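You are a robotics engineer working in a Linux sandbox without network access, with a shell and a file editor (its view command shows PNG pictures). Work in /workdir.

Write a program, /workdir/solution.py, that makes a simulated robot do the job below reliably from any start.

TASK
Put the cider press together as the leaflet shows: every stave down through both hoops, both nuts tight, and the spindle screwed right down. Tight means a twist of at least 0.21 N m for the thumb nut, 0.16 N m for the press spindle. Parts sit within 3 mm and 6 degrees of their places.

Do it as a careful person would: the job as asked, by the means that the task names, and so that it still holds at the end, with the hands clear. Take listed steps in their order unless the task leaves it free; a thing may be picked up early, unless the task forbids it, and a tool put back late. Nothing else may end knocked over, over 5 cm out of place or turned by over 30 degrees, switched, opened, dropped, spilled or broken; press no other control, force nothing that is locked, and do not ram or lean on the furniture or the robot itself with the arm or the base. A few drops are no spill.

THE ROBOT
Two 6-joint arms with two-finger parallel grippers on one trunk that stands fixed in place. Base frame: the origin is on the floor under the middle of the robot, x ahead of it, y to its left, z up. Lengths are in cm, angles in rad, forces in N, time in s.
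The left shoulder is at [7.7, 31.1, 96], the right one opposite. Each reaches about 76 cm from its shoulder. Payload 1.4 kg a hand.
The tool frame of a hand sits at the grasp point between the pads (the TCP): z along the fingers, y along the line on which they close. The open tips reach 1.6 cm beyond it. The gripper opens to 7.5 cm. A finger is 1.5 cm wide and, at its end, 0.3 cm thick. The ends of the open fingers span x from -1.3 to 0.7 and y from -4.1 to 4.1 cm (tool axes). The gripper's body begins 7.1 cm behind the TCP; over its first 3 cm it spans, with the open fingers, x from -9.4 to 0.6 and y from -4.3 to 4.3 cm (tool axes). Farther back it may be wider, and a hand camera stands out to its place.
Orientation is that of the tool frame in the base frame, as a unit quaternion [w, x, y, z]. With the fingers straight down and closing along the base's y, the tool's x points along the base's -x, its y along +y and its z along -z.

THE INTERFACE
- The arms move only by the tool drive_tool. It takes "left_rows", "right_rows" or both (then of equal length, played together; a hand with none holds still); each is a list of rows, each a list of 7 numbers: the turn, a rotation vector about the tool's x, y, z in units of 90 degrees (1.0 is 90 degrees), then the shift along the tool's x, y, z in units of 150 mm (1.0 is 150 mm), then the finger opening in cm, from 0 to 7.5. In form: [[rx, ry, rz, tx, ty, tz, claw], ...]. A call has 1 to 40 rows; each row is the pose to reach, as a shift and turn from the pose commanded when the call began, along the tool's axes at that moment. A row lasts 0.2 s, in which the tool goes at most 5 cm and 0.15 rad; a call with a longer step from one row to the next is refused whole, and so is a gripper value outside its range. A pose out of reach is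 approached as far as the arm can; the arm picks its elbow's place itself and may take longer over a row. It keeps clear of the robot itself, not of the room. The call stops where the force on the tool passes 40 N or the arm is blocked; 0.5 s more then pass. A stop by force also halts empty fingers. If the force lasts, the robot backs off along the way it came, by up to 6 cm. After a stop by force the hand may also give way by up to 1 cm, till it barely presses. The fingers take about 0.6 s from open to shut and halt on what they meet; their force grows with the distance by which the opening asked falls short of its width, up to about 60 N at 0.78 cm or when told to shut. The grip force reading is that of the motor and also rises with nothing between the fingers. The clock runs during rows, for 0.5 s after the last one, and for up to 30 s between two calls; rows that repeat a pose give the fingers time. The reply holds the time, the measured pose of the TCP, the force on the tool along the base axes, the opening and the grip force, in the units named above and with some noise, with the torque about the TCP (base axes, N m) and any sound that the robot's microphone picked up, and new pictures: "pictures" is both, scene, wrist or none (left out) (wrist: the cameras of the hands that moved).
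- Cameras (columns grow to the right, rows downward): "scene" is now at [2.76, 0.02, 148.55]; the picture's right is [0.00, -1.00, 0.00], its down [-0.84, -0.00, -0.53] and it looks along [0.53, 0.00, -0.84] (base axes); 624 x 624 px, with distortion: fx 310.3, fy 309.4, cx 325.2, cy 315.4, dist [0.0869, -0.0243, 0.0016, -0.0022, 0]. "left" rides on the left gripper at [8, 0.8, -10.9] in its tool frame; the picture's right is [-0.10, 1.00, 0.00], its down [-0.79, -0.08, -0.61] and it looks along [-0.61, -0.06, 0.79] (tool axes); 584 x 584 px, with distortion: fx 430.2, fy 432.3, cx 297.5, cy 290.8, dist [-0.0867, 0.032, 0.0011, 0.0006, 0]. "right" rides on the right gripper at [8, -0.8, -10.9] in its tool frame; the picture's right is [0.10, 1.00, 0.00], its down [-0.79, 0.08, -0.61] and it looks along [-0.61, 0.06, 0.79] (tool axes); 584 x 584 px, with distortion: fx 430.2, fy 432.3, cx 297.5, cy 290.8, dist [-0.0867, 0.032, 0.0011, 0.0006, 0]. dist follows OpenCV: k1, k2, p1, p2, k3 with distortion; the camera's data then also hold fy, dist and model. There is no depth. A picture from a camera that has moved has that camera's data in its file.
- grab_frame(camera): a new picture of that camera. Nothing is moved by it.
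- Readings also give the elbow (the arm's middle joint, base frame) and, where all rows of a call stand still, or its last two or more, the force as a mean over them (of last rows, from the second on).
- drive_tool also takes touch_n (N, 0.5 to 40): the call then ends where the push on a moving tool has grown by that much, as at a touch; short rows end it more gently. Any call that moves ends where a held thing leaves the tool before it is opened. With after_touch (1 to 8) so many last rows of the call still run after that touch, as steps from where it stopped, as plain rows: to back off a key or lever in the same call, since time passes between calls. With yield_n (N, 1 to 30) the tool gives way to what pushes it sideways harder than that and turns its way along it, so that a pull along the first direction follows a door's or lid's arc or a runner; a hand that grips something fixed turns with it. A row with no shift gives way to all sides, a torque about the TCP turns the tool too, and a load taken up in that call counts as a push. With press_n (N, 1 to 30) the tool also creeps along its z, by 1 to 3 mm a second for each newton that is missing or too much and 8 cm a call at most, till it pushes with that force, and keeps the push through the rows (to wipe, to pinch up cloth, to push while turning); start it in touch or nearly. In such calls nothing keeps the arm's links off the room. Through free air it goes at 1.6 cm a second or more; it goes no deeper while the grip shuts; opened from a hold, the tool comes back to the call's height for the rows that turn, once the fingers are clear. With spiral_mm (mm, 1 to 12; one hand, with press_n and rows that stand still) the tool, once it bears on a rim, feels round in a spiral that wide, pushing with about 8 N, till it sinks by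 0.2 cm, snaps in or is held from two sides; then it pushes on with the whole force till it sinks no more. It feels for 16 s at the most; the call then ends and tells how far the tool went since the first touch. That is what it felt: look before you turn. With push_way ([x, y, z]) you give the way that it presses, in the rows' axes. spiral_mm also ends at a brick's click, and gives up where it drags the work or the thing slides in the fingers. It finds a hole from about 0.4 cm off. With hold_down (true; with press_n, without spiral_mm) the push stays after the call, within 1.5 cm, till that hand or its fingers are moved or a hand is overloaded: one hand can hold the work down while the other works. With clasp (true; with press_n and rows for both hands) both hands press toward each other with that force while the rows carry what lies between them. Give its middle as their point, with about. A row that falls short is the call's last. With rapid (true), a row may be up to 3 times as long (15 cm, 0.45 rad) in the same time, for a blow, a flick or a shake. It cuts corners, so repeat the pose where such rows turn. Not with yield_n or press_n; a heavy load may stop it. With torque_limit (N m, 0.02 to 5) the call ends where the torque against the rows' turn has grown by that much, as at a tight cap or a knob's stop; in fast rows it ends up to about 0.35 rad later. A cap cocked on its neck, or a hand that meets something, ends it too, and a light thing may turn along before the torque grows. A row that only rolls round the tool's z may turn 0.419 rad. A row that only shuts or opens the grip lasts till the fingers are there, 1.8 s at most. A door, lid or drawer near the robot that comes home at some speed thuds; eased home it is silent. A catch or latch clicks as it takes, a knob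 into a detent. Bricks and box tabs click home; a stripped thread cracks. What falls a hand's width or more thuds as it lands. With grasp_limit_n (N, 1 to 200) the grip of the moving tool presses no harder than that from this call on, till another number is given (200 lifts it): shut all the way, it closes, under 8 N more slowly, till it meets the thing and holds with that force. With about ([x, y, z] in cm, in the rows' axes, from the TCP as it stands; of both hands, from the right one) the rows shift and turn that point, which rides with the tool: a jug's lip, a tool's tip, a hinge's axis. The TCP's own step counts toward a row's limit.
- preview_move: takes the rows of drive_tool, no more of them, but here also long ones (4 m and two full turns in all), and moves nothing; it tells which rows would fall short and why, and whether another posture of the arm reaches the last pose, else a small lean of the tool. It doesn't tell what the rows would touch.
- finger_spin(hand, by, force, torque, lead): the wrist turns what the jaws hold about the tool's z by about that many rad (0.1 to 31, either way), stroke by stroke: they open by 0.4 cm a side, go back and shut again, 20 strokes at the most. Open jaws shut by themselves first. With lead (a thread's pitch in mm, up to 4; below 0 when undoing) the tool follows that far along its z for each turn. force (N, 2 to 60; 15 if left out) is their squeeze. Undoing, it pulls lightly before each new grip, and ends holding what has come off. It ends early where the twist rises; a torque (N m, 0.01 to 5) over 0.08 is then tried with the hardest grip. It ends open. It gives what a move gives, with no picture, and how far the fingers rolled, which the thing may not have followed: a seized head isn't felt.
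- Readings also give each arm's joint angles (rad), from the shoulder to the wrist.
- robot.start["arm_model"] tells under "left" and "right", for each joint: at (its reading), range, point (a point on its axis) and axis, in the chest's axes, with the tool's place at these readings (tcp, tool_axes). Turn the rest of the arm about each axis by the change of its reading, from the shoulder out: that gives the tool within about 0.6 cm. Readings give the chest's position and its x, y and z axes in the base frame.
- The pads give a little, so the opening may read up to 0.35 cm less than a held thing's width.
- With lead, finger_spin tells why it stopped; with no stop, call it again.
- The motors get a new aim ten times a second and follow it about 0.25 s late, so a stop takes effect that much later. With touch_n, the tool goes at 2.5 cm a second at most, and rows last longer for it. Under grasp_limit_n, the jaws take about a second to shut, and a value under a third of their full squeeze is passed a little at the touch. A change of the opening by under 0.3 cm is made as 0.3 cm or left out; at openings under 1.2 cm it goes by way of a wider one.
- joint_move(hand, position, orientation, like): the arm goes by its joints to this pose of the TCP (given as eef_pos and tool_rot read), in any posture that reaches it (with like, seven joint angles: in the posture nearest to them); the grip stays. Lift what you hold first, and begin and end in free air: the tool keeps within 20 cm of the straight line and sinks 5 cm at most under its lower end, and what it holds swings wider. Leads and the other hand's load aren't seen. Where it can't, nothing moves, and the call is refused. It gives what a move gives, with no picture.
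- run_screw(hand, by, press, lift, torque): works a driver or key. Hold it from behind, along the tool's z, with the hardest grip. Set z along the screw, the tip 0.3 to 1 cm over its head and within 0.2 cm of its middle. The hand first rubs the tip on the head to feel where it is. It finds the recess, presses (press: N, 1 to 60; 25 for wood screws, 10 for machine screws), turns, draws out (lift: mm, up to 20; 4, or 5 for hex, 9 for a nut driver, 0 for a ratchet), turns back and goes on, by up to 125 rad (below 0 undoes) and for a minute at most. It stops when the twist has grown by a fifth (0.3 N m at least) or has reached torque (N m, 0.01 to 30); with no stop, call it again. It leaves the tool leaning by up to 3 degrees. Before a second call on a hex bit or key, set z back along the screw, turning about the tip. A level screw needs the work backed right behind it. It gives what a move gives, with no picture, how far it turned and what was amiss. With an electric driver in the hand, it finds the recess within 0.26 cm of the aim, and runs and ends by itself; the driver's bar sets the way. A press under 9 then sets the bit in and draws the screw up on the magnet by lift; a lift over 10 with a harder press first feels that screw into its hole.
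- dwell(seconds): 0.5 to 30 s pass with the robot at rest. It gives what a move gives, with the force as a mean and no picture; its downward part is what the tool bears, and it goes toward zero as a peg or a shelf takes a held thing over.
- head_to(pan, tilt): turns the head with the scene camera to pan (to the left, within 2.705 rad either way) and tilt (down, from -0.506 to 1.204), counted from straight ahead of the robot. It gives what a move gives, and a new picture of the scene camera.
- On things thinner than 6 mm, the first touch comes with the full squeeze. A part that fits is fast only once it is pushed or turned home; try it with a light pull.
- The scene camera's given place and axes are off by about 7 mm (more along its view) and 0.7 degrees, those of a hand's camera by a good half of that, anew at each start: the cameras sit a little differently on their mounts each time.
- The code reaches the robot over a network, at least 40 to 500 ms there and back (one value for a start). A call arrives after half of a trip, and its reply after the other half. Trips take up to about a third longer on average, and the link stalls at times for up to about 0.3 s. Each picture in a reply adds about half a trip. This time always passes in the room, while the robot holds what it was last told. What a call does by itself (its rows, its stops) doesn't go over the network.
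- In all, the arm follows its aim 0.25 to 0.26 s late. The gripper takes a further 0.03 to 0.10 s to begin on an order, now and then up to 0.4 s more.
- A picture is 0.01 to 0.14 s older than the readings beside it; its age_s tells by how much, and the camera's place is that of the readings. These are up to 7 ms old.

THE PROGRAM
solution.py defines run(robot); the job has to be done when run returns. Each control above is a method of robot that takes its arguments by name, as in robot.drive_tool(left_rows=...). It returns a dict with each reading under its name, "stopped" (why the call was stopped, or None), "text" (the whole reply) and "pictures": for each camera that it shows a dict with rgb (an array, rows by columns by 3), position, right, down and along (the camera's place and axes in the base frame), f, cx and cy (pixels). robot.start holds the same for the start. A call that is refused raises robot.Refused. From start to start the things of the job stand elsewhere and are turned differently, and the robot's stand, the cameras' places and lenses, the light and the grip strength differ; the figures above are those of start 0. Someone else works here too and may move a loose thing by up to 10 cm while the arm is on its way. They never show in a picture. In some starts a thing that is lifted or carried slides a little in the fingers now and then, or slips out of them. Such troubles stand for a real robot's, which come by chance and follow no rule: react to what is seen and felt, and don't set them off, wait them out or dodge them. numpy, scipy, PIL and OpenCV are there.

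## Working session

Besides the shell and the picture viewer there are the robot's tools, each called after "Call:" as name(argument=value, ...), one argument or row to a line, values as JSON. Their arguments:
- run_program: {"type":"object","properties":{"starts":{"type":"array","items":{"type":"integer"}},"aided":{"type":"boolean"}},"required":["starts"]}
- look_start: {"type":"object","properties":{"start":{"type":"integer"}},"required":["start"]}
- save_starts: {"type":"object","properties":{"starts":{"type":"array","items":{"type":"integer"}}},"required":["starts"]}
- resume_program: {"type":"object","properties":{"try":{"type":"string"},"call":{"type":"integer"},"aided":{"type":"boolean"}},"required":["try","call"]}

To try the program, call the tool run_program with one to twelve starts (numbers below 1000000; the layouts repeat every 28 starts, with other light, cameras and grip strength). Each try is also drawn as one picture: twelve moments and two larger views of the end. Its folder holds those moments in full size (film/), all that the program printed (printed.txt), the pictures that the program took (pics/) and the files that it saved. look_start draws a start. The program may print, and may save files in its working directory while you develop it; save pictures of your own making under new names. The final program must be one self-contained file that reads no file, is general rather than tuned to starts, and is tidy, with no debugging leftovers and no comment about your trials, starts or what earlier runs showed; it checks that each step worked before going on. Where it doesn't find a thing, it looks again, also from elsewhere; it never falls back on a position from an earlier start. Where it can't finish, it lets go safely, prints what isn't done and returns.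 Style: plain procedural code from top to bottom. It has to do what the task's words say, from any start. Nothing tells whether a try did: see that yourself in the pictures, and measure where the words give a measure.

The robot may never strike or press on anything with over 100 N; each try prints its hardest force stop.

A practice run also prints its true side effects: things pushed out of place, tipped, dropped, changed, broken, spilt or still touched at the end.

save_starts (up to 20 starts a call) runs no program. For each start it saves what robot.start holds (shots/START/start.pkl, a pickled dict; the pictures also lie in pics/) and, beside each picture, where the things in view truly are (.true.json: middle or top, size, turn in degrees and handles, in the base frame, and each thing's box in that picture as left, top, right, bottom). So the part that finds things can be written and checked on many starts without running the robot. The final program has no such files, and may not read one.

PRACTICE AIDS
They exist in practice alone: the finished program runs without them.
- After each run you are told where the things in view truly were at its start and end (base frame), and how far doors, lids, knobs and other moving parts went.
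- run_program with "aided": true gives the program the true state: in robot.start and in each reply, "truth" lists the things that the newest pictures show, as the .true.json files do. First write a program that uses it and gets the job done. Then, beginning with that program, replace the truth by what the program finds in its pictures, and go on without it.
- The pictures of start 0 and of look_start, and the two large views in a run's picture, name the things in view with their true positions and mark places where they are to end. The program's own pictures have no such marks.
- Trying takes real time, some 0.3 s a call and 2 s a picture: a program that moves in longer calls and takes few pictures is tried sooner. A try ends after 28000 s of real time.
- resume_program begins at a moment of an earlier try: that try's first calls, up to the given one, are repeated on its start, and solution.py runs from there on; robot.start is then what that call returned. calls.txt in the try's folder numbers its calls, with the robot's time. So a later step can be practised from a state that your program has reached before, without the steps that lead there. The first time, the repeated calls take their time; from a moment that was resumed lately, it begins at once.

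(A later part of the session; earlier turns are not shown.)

```bash
cd /workdir; cat p/00*.py p/01_geometry.py p/02_shapes.py p/04_belief.py
```

```text
"""Assembles the cider press with both arms.

Lengths are in cm, angles in rad, and a pose is a 4 x 4 matrix. Every part is known as a few convex solids. Their edges are
fitted to the pictures, and one Kalman filter keeps the parts' poses together with the errors of the arms and cameras.
"""
import cv2
import numpy as np
from scipy.sparse.csgraph import dijkstra
from scipy.spatial import ConvexHull
from scipy.spatial.transform import Rotation

HANDS = ('left', 'right')
OTHER = {'left': 'right', 'right': 'left'}
SIDE = {'left': 1, 'right': -1}
EX, EY, UP = np.eye(3)
TABLE = 74.
RANDOM = np.random.default_rng(0)
NOW = {}


# ---------------------------------------------------------------- geometry

def norm(v):
    return np.linalg.norm(v, axis=-1)


def unit(v):
    return v / (norm(v)[..., None] + 1e-12)


def rot(v):
    """Rotation matrices of rotation vectors."""
    v = np.asarray(v, float)
    half = norm(v)[..., None, None] / (2 * np.pi)
    K = np.cross(np.eye(3), v[..., None, :])
    return np.eye(3) + np.sinc(2 * half) * K + .5 * np.sinc(half) ** 2 * K @ K


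def turn(axis, angle):
    return rot(np.multiply.outer(angle, axis))


def rotvec(R):
    return Rotation.from_matrix(R).as_rotvec()


def pose(R=np.eye(3), p=np.zeros(3)):
    T = np.zeros(np.broadcast_shapes(R.shape[:-2], np.shape(p)[:-1]) + (4, 4))
    T[..., :3, :3], T[..., :3, 3], T[..., 3, 3] = R, p, 1
    return T


def inv(T):
    return np.linalg.inv(T)


def carried(T, points):
    """Points given in the frames T, in the outer frame."""
    return np.asarray(points, float) @ np.swapaxes(T[..., :3, :3], -1, -2) + T[..., None, :3, 3]


def shifted(T, by):
    return pose(T[..., :3, :3], T[..., :3, 3] + by)


def raised(T, by):
    return shifted(T, np.multiply.outer(by, UP))


def backed(T, by):
    return shifted(T, -by * T[..., :3, 2])


def swung(T, centre, angles):
    """T turned about the upright line through centre."""
    return pose(turn(UP, angles), centre) @ shifted(T, -centre)


def twisted(T, d):
    """T shifted by d[:3] and turned by d[3:] about its own origin, along the outer axes."""
    return pose(rot(d[..., 3:]) @ T[..., :3, :3], T[..., :3, 3] + d[..., :3])


def twist_to(A, B):
    return np.r_[B[:3, 3] - A[:3, 3], rotvec(B[:3, :3] @ A[:3, :3].T)]


def twist_at(origin, point):
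    """Turns a twist about origin into the same twist about point."""
    M = np.eye(6)
    M[:3, 3:] = np.cross(np.eye(3), origin - point)
    return M


def both(R):
    return np.kron(np.eye(2), R)


def heading(v):
    return np.arctan2(v[..., 1], v[..., 0])


def wrapped(a, period=2 * np.pi):
    return (a + period / 2) % period - period / 2


def leaning(towards, tilt):
    """Tool axes with the fingers leaning from straight down towards a heading; they close level."""
    return turn(UP, towards) @ turn(EY, -np.asarray(tilt)) @ np.diag([-1., 1, -1])


def grid(*ranges):
    return [a.ravel() for a in np.meshgrid(*ranges, indexing='ij')]


# ---------------------------------------------------------------- the arms

SHOULDER = {hand: np.array([6., 30. * SIDE[hand], 96.]) for hand in HANDS}
LINKS = np.array([26.4, 25.224, 7.4])
ELBOW_KINK = .2402
TCP = np.array([4.4, 0, 16.63])
LIMITS = np.array([[-2.58, 2.58], [-1.535, 2.059], [.42, 3.054], [-1.535, 1.535], [-1.25, 1.25], [-2.059, 2.059]])
TIPS = 1.57


def chain(hand, q):
    """For joint angles q: the places of shoulder, elbow and both wrist joints, the wrist link's axes, and the tool's pose."""
    lean = np.cumsum(q[..., 1:4], -1) - [0, ELBOW_KINK, 0]
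    base = turn(UP, q[..., 0])
    out = np.cumsum(np.insert(LINKS * np.sin(lean), 0, 2, -1), -1)
    high = np.cumsum(np.insert(LINKS * np.cos(lean), 0, 0, -1), -1)
    points = SHOULDER[hand] + out[..., None] * base[..., None, :, 0] + high[..., None] * UP
    wrist = base @ turn(EY, lean[..., 2])
    R = wrist @ turn(EX, q[..., 4]) @ turn(UP, q[..., 5])
    return points, wrist, pose(R, points[..., 3, :] + R @ TCP)


def forward(hand, q):
    return chain(hand, q)[2]


def inverse(hand, T):
    """Joint angles for tool poses; beyond reach the elbow's angle falls below its limit."""
    R = T[..., :3, :3]
    w = T[..., :3, 3] - R @ TCP - SHOULDER[hand]
    M = turn(UP, -heading(w)) @ R
    pitch = np.arctan2(M[..., 0, 2], M[..., 2, 2]) % (2 * np.pi)
    out, high = norm(w[..., :2]) - 2 - LINKS[2] * np.sin(pitch), w[..., 2] - LINKS[2] * np.cos(pitch)
    elbow = np.arccos(np.clip((out ** 2 + high ** 2 - LINKS[0] ** 2 - LINKS[1] ** 2) / (2 * LINKS[0] * LINKS[1]), -1, 1))
    upper = np.arctan2(out, high) - np.arctan2(LINKS[1] * np.sin(elbow), LINKS[0] + LINKS[1] * np.cos(elbow))
    elbow = elbow + ELBOW_KINK
    return np.stack([heading(w), upper, elbow, pitch - upper - elbow, -np.arcsin(np.clip(M[..., 1, 2], -1, 1)),
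                     np.arctan2(M[..., 1, 0], M[..., 1, 1])], -1)


def slack(q):
    """How far joint angles are from their limits."""
    return np.minimum(q - LIMITS[:, 0], LIMITS[:, 1] - q).min(-1)


def weight_torques(hand, q, load):
    """What the links and a load (kg) put on the four joints that bear them, in N m."""
    points, wrist, T = chain(hand, q)
    middles = (points[..., :-1, :] + points[..., 1:, :]) / 2
    centres = np.concatenate([middles, points[..., 3:, :] + 5 * T[..., None, :3, 2], T[..., None, :3, 3]], -2)
    masses = np.triu(np.tile([1.3, 1., .5, 1., load], (4, 1)))
    moments = masses @ centres - masses.sum(1)[:, None] * points
    return (np.cross(moments, -.0981 * UP) * np.swapaxes(wrist[..., [1, 1, 1, 0]], -1, -2)).sum(-1)


# ---------------------------------------------------------------- what the things look like

GREEN, RED, WOOD, BLACK, STEEL, BRASS, BROWN, HOLE, WHITE = range(9)
# brightness, red - green and blue - green of each paint, and how far its brightness can be trusted
PAINT = np.array([[150, -30, -35, .5], [110, 140, -5, .2], [150, 45, -45, .2], [45, 0, 0, 1], [170, 0, 0, 0],
                  [150, 30, -110, .2], [90, 35, -30, .5], [25, 5, -5, 1], [210, 0, 0, .5]], float)
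ROD, ROD_TOP, FLOOR, HOOP_TOP, SLOT = 8.5, 18., 3., 6.2, 5.
BEAM_TOP, BUSH_TOP, SHAFT, KNOB = 1.74, 2.3, 6.55, 2.32


def rect(x0, x1, y0, y1, z):
    return [[x0, y0, z], [x1, y0, z], [x1, y1, z], [x0, y1, z]]


def box(x0, x1, y0, y1, z0, z1):
    return rect(x0, x1, y0, y1, z0) + rect(x0, x1, y0, y1, z1)


def lathe(profile, x=0., y=0., n=20):
    k = 2 / (1 + np.cos(np.pi / n))
    return [[x + k * r * np.cos(a), y + k * r * np.sin(a), z] for r, z in profile for a in np.arange(n) * 2 * np.pi / n]


def tube(r, z0, z1, x=0., y=0., n=20):
    return lathe([(r, z0), (r, z1)], x, y, n)


def bore(r, z, x=0.):
    return tube(r, z - .01, z + .005, x, n=16)


def model(solids):
    """Joins convex solids [(points, paint)] into arrays of their corners, face planes and edges."""
    corners, planes, ends, normals, areas, count = [], [], [], [], [], 0
    for points, _ in solids:
        hull = ConvexHull(np.asarray(points, float))
        areas.append(hull.area)
        eq = hull.equations
        face = np.argmax(eq[:, :3] @ eq[:, :3].T > 1 - 1e-7, axis=1)
        edges = np.array([(tri[(k + 1) % 3], tri[(k + 2) % 3], face[i], face[j]) for i, tri in enumerate(hull.simplices)
                          for k, j in enumerate(hull.neighbors[i]) if j > i and face[i] != face[j]])
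        corners.append(hull.points)
        planes.append(eq[np.unique(face)])
        ends.append(edges[:, :2] + count)
        normals.append(eq[edges[:, 2:], :3])
        count += len(points)
    return dict(points=np.vstack(corners), npoints=np.array([len(c) for c in corners]), planes=np.vstack(planes),
                nplanes=np.array([len(p) for p in planes]), ends=np.vstack(ends), normals=np.vstack(normals),
                paint=np.array([paint for _, paint in solids]), corners=corners, areas=areas,
                middle=np.average([c.mean(0) for c in corners], 0, areas))


def pan_solids():
    red = [box(-11, 11, -8, 8, 2.4, FLOOR), box(-11, 11, 7.6, 8, FLOOR, 3.97), box(-1.5, 1.5, -10.8, -8, 2.4, FLOOR)]
    for s in (-1, 1):
        red += [box(s * 11, s * 10.6, -8, 8, FLOOR, 3.97), box(s * 11, s * 1.1, -8, -7.6, FLOOR, 3.97),
                box(s * 1.5, s * 1.1, -10.8, -8, FLOOR, 3.78)]
        red += [tube(.9, 0, 2.4, s * 9.26, y, 16) for y in (-6.25, 6.25)]
    rods = [lathe([(.39, FLOOR), (.39, ROD_TOP - .1), (.3, ROD_TOP)], x, 0, 16) for x in (-ROD, ROD)]
    return [(p, RED) for p in red] + [(p, STEEL) for p in rods]


def hoop_solids():
    k = np.tan(np.pi / 10)

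    def bar(near, far, z):
        return [[r, s * r * k, z] for r in (near, far) for s in (-1, 1)]

    def web(half, z):
        side = np.array([[4.23, half, z], [5.79, half, z]])
        return [*side, *(side * [1, -1, 1]) @ turn(UP, np.pi / 5).T, [5.79, 5.79 * k, z]]

    steel = []
    for low, top in ((0, 1.2), (5, HOOP_TOP)):
        sector = [bar(5.69, 6.02, low) + bar(5.69, 6.02, top - .1) + bar(5.79, 6.02, top),
                  bar(4.04, 4.33, low) + bar(4.04, 4.33, top - .1) + bar(4.04, 4.23, top),
                  web(1.23, low) + web(1.23, top - .1) + web(1.33, top)]
        steel += [np.array(p) @ turn(UP, i * np.pi / 5).T for i in range(10) for p in sector]
    steel += [np.array(box(5.83, 6.14, -.39, .39, 1.2, 5)) @ turn(UP, a).T for a in np.radians([54, 126, 234, 306])]
    steel += [box(s * 6.02, s * 9.8, -1.28, 1.28, 5.62, HOOP_TOP) for s in (-1, 1)]
    return [(p, STEEL) for p in steel] + [(bore(.49, HOOP_TOP, x), GREEN) for x in (-ROD, ROD)]


def finger_solids(s):
    cuts = [rect(back, front, 0, s * thick, z) for z, back, front, thick in
            ((TIPS, -.57, .58, .3), (-1.2, -2.7, .62, .75), (-4.2, -5.4, .65, 2.))]
    return [(cuts[0] + cuts[1], BLACK), (cuts[1] + cuts[2], BLACK)]


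def palm_solids(s):
    return [(box(-9.4, .8, -5.5, 5.5, -8.6, -5.9), BLACK), (tube(2.9, -19, -8.6, -4.4, n=10), BLACK),
            (box(-2, 8.2, -.7 + .5 * s, .7 + .5 * s, -12.9, -11.6), BLACK), (box(7.8, 10.4, .8 * s - 1.3, .8 * s + 1.3, -13.6, -11.4), BLACK)]


MODEL = {kind: model(solids) for kind, solids in dict(
    pan=pan_solids(),
    hoop=hoop_solids(),
    stave=[(box(-1.15, 1.15, -.6, .6, .2, 8.8) + box(-.95, .95, -.4, .4, 0, 9), WOOD)],
    rack=[(box(-12, 12, -4.8, 4.8, 0, 2.75), BROWN)],
    plunger=[(tube(3.9, 0, 1.5, n=32), WOOD), (tube(1.19, 1.5, 9.6), WOOD), (tube(1.19, 9.6, 10.5), STEEL)],
    sleeve=[(tube(.98, 0, 5.6), BLACK), (bore(.5, 5.6), HOLE), (bore(.5, .005), HOLE)],
    nut=[(lathe([(1.49, .6), (1.49, 1.52), (1.42, 1.6)], n=24), BRASS), (tube(1., 0, .6), BRASS), (bore(.46, 1.6), HOLE)],
    beam=[(box(-10, 10, -1.6, 1.6, 0, BEAM_TOP), RED), (tube(1.2, BEAM_TOP, BUSH_TOP), BRASS), (bore(.8, BUSH_TOP), HOLE),
          (bore(.49, BEAM_TOP, -ROD), HOLE), (bore(.49, BEAM_TOP, ROD), HOLE)],
    spindle=[(lathe([(.37, 0), (.47, .1), (.47, 2.3)], n=16), STEEL), (tube(.58, 2.3, SHAFT, n=16), STEEL),
             (tube(KNOB - .03, SHAFT + .03, SHAFT + 1.53, n=24), BLACK)],
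    block=[(box(-3, 3, -3, 3, 0, 3.3), BROWN), (bore(.66, 3.3), HOLE)],
    leaflet=[(np.array(box(0, .3, -20.8, 20.8, 0, 29.4)) @ turn(EY, .515).T, WHITE)],
    trunk=[(box(-8, 17.5, -44, 44, 70, 86), BLACK)] + [(tube(6.5, 86, 101, 6, y, 8), BLACK) for y in (-30, 30)],
    wrist=[(box(-9.5, -2.9, -3, 3, -3, 3), BLACK), (box(-6, 3.3, -3.3, 3.3, -10.7, -3), BLACK)],
    link=[(box(-3.6, 3.6, -3.4, 3.4, -2, 26), WHITE)]).items()}
FINGER = {s: model(finger_solids(s)) for s in (-1, 1)}
KNUCKLE = {s: model([(box(-7, .7, 0, s * 2.3, -6.8, -4.2), BLACK)]) for s in (-1, 1)}
PALM = {hand: model(palm_solids(SIDE[hand])) for hand in HANDS}
ROUND = ('plunger', 'sleeve', 'nut', 'spindle')
# How well a thing that is in its place fits its outline, compared with the others.
CRISP = dict(spindle=.55, hoop=.8, nut=.85, pan=1.15)
MASS = dict(hoop=.4, stave=.02, plunger=.1, sleeve=.03, beam=.3, nut=.06, spindle=.06)

# For keeping clear, a thing is a few upright prisms: x, y, bottom, top, half length, half width, corner radius, wall.
BULK = {kind: np.array([[*p, 0, 0][:7] + [p[7] if len(p) > 7 else 99] for p in prisms], float) for kind, prisms in dict(
    pan=[(0, 0, 0, FLOOR, 11, 8), (0, 0, FLOOR, 4, 11, 8, 0, .4), (0, -9.4, 2.4, 3.8, 1.5, 1.4),
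         (-ROD, 0, FLOOR, ROD_TOP, 0, 0, .4), (ROD, 0, FLOOR, ROD_TOP, 0, 0, .4)],
    hoop=[(0, 0, 0, HOOP_TOP, 0, 0, 6.15, 2.05), (-7.9, 0, 5.6, HOOP_TOP, 1.9, 1.3), (7.9, 0, 5.6, HOOP_TOP, 1.9, 1.3)],
    stave=[(0, 0, 0, 9, 1.15, .6)],
    rack=[(0, 0, 0, 2.75, 12, 4.8)],
    plunger=[(0, 0, 0, 1.5, 0, 0, 3.9), (0, 0, 1.5, 10.5, 0, 0, 1.2)],
    sleeve=[(0, 0, 0, 5.6, 0, 0, 1)],
    nut=[(0, 0, 0, 1.6, 0, 0, 1.5)],
    beam=[(0, 0, 0, BEAM_TOP - .2, 10, 1.6), (0, 0, 1, BUSH_TOP, 0, 0, 1.2)],
    spindle=[(0, 0, 0, SHAFT, 0, 0, .6), (0, 0, SHAFT, SHAFT + 1.56, 0, 0, KNOB)],
    block=[(0, 0, 0, 3.3, 3, 3)],
    leaflet=[(x, 0, 0, top, 2.5, 21) for x, top in ((2.5, 9), (7.5, 18), (12.5, 26))],
    press=[(0, 0, 0, 4, 11, 8), (0, 0, 4, 12, 0, 0, 6.2), (0, 0, 4, 18.4, 10, 1.6)],
    trunk=[(5, 0, 0, 87, 12.5, 44), (-2.5, 0, 0, 160, 0, 0, 4.5)]).items()}


def skin(prisms, step=1.5):
    """Points spread over the sides of prisms."""
    points = []
    for x, y, bottom, top, a, b, r, _ in prisms:
        if r:
            ring = r * turn(UP, np.linspace(0, 2 * np.pi, int(2 * np.pi * r / step) + 4, endpoint=False))[:, :2, 0]
        else:
            ring = np.transpose(grid(np.linspace(-a, a, int(2 * a / step) + 2), np.linspace(-b, b, int(2 * b / step) + 2)))
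            ring = ring[(np.abs(ring) == [a, b]).any(1)]
        points += [[x + u, y + v, z] for u, v in ring for z in np.linspace(bottom, top, int((top - bottom) / step / 1.5) + 2)]
    return np.array(points)


def hand_balls(hand):
    """Balls that fill a hand, in its tool frame: x, y, z, radius, and the side to which the opening moves them."""
    balls = []
    for z, back, r in ((1.42, -.6, .16), (.8, -1.15, .21), (0, -1.8, .28), (-.8, -2.4, .35), (-1.7, -3.15, .48),
                       (-2.7, -4.1, .7), (-3.8, -5.1, .95), (-5.2, -7.2, 1.15), (-6.2, -9.4, 1.15)):
        for x in np.linspace(back + r, .62 - r, int((.62 - back - 2 * r) / max(.9, 1.8 * r)) + 2):
            balls += [(x, s * r, z, r, s) for s in (-1, 1)]
    balls += [(x, y, -7.4, 1.45, 0) for x, y in zip(*grid(np.linspace(-8.1, -.5, 4), np.linspace(-3.8, 3.8, 4)))]
    balls += [(-4.4, 0, z, 3.2, 0) for z in (-10.5, -13.5, -16.6)]
    balls += [(x, .5 * SIDE[hand], -12.2, 1., 0) for x in np.arange(-1, 7.5, 1.3)]
    return np.array(balls + [(8.9, .8 * SIDE[hand], -12.2, 2., 0)])


SKIN = {kind: skin(prisms) for kind, prisms in BULK.items() if kind != 'trunk'}
BALLS = {hand: hand_balls(hand) for hand in HANDS}


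# ---------------------------------------------------------------- what is believed about arms, cameras and things

# An arm's errors: of its base, its joints' zeros, their give under weight, the load, the tool, and a rest that wanders.
BASE, ZEROS, GIVE, LOAD, TOOL, WANDER = np.split(np.arange(29), [6, 12, 16, 17, 23])
AT = {'left': np.arange(29), 'right': 29 + np.arange(29), 'scene': 58 + np.arange(6)}
STATE = np.zeros(64)
COV = np.zeros((64 + 6 * 24,) * 2)
THINGS = []
PIVOT = pose(p=[45, 0, 80])
WANDERS = np.repeat([.06, .002], 3)
MOUNT = {hand: pose(turn(EY, -.6595) @ turn(UP, np.pi / 2), [8, .8 * SIDE[hand], -11]) for hand in HANDS}
for _hand in HANDS:
    MOUNT[_hand][:3, :3] = turn(UP, .0977 * SIDE[_hand]) @ MOUNT[_hand][:3, :3]


def spread(shift, angle, lift=None, lean=None):
    """Covariance of a twist; lift and lean, where given, hold for the height and for turns about level axes."""
    lift, lean = shift if lift is None else lift, angle if lean is None else lean
    return np.diag([shift, shift, lift, lean, lean, angle]) ** 2


def begin(robot):
    NOW.update(robot=robot, command={}, opening={}, calm={}, reading={}, walls=[], ghosts=[], table=None, green=False, tint={})
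    THINGS.clear()
    COV[:], STATE[:] = 0, 0
    bases = np.r_[AT['left'][BASE], AT['right'][BASE]]
    COV[np.ix_(bases, bases)] = np.kron(np.ones((2, 2)), spread(.6, .009))
    COV[np.ix_(AT['scene'], AT['scene'])] = spread(.7, .012)
    for hand in HANDS:
        STATE[AT[hand][GIVE]] = .001, .0095, .0145, .0145
        COV[AT[hand], AT[hand]] += np.r_[[.25] * 3, [.004] * 3, [.015] * 3, .045, .045, .06, .002, .004, .007, .01, 0,
                                         [.08] * 3, [.004] * 3, WANDERS] ** 2
    take_readings(robot.start)
    for hand in HANDS:
        NOW['command'][hand], NOW['opening'][hand], NOW['calm'][hand] = NOW['reading'][hand], 7.5, 0


def take_readings(reply):
    NOW['reply'] = reply
    for hand in HANDS:
        T = pose(Rotation.from_quat(np.roll(reply[hand + '_tool_rot'], -1)).as_matrix(), reply[hand + '_eef_pos'])
        way = twist_to(NOW['reading'].get(hand, T), T)
        fade(hand, np.exp(-norm(way[:3]) / 12 - norm(way[3:]) / .8))
        NOW['reading'][hand] = T


def fade(hand, share):
    """Keeps only a share of what is known about an arm's wandering error."""
    at = AT[hand][WANDER]
    STATE[at] *= share
    COV[at] *= share
    COV[:, at] *= share
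    COV[at, at] += (1 - share ** 2) * WANDERS ** 2


def width(hand):
    return NOW['reply'][hand + '_gripper_width']


def droop(hand, q, x):
    return x[ZEROS] + np.insert(x[GIVE] * weight_torques(hand, q, x[LOAD][0]), [0, 4], 0, -1)


def tool(hand, x=None):
    """Where the tool truly is."""
    x = STATE[AT[hand]] if x is None else x
    q = inverse(hand, NOW['reading'][hand])
    T = twisted(PIVOT, x[BASE]) @ inv(PIVOT) @ forward(hand, q + droop(hand, q, x)) @ twisted(np.eye(4), x[TOOL])
    return twisted(T, x[WANDER])


def angles_for(hand, T):
    """The joint readings at which the tool truly is at T."""
    x = STATE[AT[hand]]
    bare = inverse(hand, PIVOT @ inv(twisted(PIVOT, x[BASE])) @ twisted(T, -x[WANDER]) @ inv(twisted(np.eye(4), x[TOOL])))
    return bare - droop(hand, bare - droop(hand, bare, x), x)


def ease(hand, T):
    return slack(angles_for(hand, T))


def tool_slopes(hand, point):
    """How the twist, about point, of what rides on a tool depends on the state."""
    x, H = STATE[AT[hand]], np.zeros((6, len(COV)))
    T = tool(hand)
    H[:, AT[hand]] = twist_at(T[:3, 3], point) @ np.transpose([twist_to(T, tool(hand, x + e)) for e in 1e-4 * np.eye(len(x))]) / 1e-4
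    return H


def new_thing(kind, T=np.eye(4), on=None):
    THINGS.append(dict(kind=kind, at=len(STATE) + 6 * len(THINGS) + np.arange(6), T=T, on=on, hand=None, seat=None,
                       lost=True, was=None, checked=False, tries=0))
    return THINGS[-1]


def settle_thing(thing, T, cov, on=None, hand=None):
    """Believes a thing to be at T, forgetting all else about it. One that is on another shares that one's errors;
    for one in a hand, T is in the tool's frame."""
    at = thing['at']
    COV[at], COV[:, at] = 0, 0
    if on:
        M = twist_at(on['T'][:3, 3], T[:3, 3])
        COV[at] = M @ COV[on['at']]
        COV[:, at] = COV[:, on['at']] @ M.T
    thing.update(T=T, on=on, hand=hand, lost=False)
    M = twist_at(pivot(thing), T[:3, 3])
    COV[np.ix_(at, at)] += M @ cov @ M.T


def pivot(thing):
    """The point about which a thing is likely to turn: the grip if it is held, else its middle."""
    return UP if thing['hand'] else carried(thing['T'], [MODEL[thing['kind']]['middle']])[0]


def of_kind(kind):
    return [thing for thing in THINGS if thing['kind'] == kind]


def with_riders(thing):
    return [thing] + [rider for other in THINGS if other['on'] is thing for rider in with_riders(other)]


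def base_of(thing):
    return base_of(thing['on']) if thing['on'] else thing


def press():
    return with_riders(of_kind('pan')[0])


def held(hand):
    return next((thing for thing in THINGS if thing['hand'] == hand), None)


def where(thing):
    return tool(thing['hand']) @ thing['T'] if thing['hand'] else thing['T']


def doubt(thing, cov):
    """Allows for a thing having moved, together with all that is on it."""
    M = np.zeros((len(COV), 6))
    for other in with_riders(thing):
        M[other['at']] = twist_at(pivot(thing), other['T'][:3, 3])
    COV[:] += M @ cov @ M.T


def thing_slopes(thing):
    hand = thing['hand']
    H = tool_slopes(hand, where(thing)[:3, 3]) if hand else np.zeros((6, len(COV)))
    H[:, thing['at']] = both(tool(hand)[:3, :3]) if hand else np.eye(6)
    if thing['kind'] in ROUND:
        axis = where(thing)[:3, 2]
        H[3:] -= np.outer(axis, axis) @ H[3:]
    return H


def camera_pose(cam):
    if cam['name'] == 'scene':
        return cam['given'] @ twisted(np.eye(4), STATE[AT['scene']])
    return tool(cam['name']) @ MOUNT[cam['name']]


def camera_slopes(cam):
    if cam['name'] != 'scene':
        return tool_slopes(cam['name'], cam['T'][:3, 3])
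    H = np.zeros((6, len(COV)))
    H[:, AT['scene']] = both(cam['T'][:3, :3])
    return H


def snap(name):
    cam = camera(name, NOW['robot'].grab_frame(camera=name)['pictures'][name])
    cam['T'] = camera_pose(cam)
    return cam


def hand_bodies(hand, T):
    jaws = {s: T @ pose(p=s * EY * width(hand) / 2) for s in (-1, 1)}
    return [(part[s], jaws[s]) for part in (FINGER, KNUCKLE) for s in (-1, 1)] + [(PALM[hand], T)]


def arm_bodies(hand):
    T = tool(hand)
    points, wrist, _ = chain(hand, inverse(hand, T))
    ways = unit(np.diff(points[:3], axis=0))
    links = [pose(np.c_[np.cross(wrist[:, 1], way), wrist[:, 1], way], start) for start, way in zip(points, ways)]
    return hand_bodies(hand, T) + [(MODEL['wrist'], pose(wrist, points[3]))] + [(MODEL['link'], link) for link in links]


def bodies_of(things):
    return [(MODEL[thing['kind']], where(thing)) for thing in things]


def others_than(group):
    return [thing for thing in THINGS if not thing['lost'] and not any(thing is member for member in group)]


def lose(thing):
    for other in with_riders(thing):
        other['lost'] = True
    thing.update(was=(thing['T'], thing['on']), on=None, seat=None)


def lost_things():
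    return [thing for thing in THINGS if thing['lost'] and not thing['on']]


def set_load(hand, mass):
    at = AT[hand][LOAD]
    COV[at], COV[:, at] = 0, 0
    STATE[at], COV[at, at] = mass, (mass / 2) ** 2


def check_loads():
    """Breaks off the work if a part has slipped out of a hand; that part is then lost somewhere below it."""
    for hand in HANDS:
        thing = held(hand)
        if thing and NOW['opening'][hand] == 0 and width(hand) < thing['across'] - .6:
            low = carried(where(thing), SKIN[thing['kind']])[:, 2].min()
            settle_thing(thing, raised(where(thing), TABLE - low), spread(1., .1))
            lose(thing)
            set_load(hand, 0.)
            trace('SLIPPED', thing['kind'], thing['T'][:3, 3], low - TABLE, width(hand))
            raise InterruptedError('the ' + thing['kind'] + ' has slipped out')


def fits(things, least):
    """Tells whether some things, taken together, fitted the pictures in which they were last looked for."""
    points = [thing['points'] for thing in things]
    return sum(points) >= 10 and np.average([thing['worth'] for thing in things], weights=points) >= least


def see(cams, teams, company=()):
    """Fits teams [(things, least worth)], and some company, to fresh pictures, and believes the result if each team fits.

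    Each thing's 'points' and 'worth' then tell how much of its outline showed and how well that fitted.
    """
    group = list({id(thing): thing for things, _ in [*teams, (company, 0)] for thing in things}.values())
    for cam in cams:
        cam['T'] = camera_pose(cam)
    H = np.vstack([camera_slopes(cam) for cam in cams] + [thing_slopes(thing) for thing in group])
    blur = np.tile([.015, .015, .015, .0008, .0008, .0008], len(cams) + len(group))
    values, vectors = np.linalg.eigh(H @ COV @ H.T + np.diag(blur ** 2))
    still, arms = bodies_of(others_than(group)), {hand: arm_bodies(hand) for hand in HANDS}

    def rest(cam, T):
        if cam['name'] == 'scene':
            return still + arms['left'] + arms['right']
        return still + arms[OTHER[cam['name']]] + hand_bodies(cam['name'], T @ inv(MOUNT[cam['name']]))[:5]

    crisp = np.array([CRISP.get(thing['kind'], 1) for thing in group])
    u, told, points, worth = match(cams, bodies_of(group), rest, vectors * np.sqrt(values), .26 * crisp)
    worth /= crisp
    for thing, n, w in zip(group, points, worth):
        thing.update(points=n, worth=w)
    trace_see(cams, group, points, worth, u)
    if not all(fits(*team) for team in teams):
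        return False
    K = COV @ H.T @ (vectors / np.sqrt(values))
    change = K @ u
    COV[:] -= K @ (np.eye(len(u)) - np.linalg.inv(np.eye(len(u)) + told)) @ K.T
    COV[:] = (COV + COV.T) / 2
    STATE[:] += change[:len(STATE)]
    for thing in THINGS:
        thing['T'] = twisted(thing['T'], change[thing['at']])
    trace_belief(group)
    return True


def fit_mount(cams, start):
    """Finds how a hand's camera sits on its mount, from the open fingers in its pictures."""
    hand = cams[0]['name']
    bodies = hand_bodies(hand, np.eye(4))
    L = np.vstack([np.sqrt(spread(.35, .004))] * len(cams) + [np.zeros((12, 6))])
    u = match([dict(cam, T=start) for cam in cams], bodies[:2], lambda cam, T: bodies[2:], L)[0]
    MOUNT[hand] = twisted(start, L[:6] @ u)cat: 'p/00*.py': No such file or directory
```

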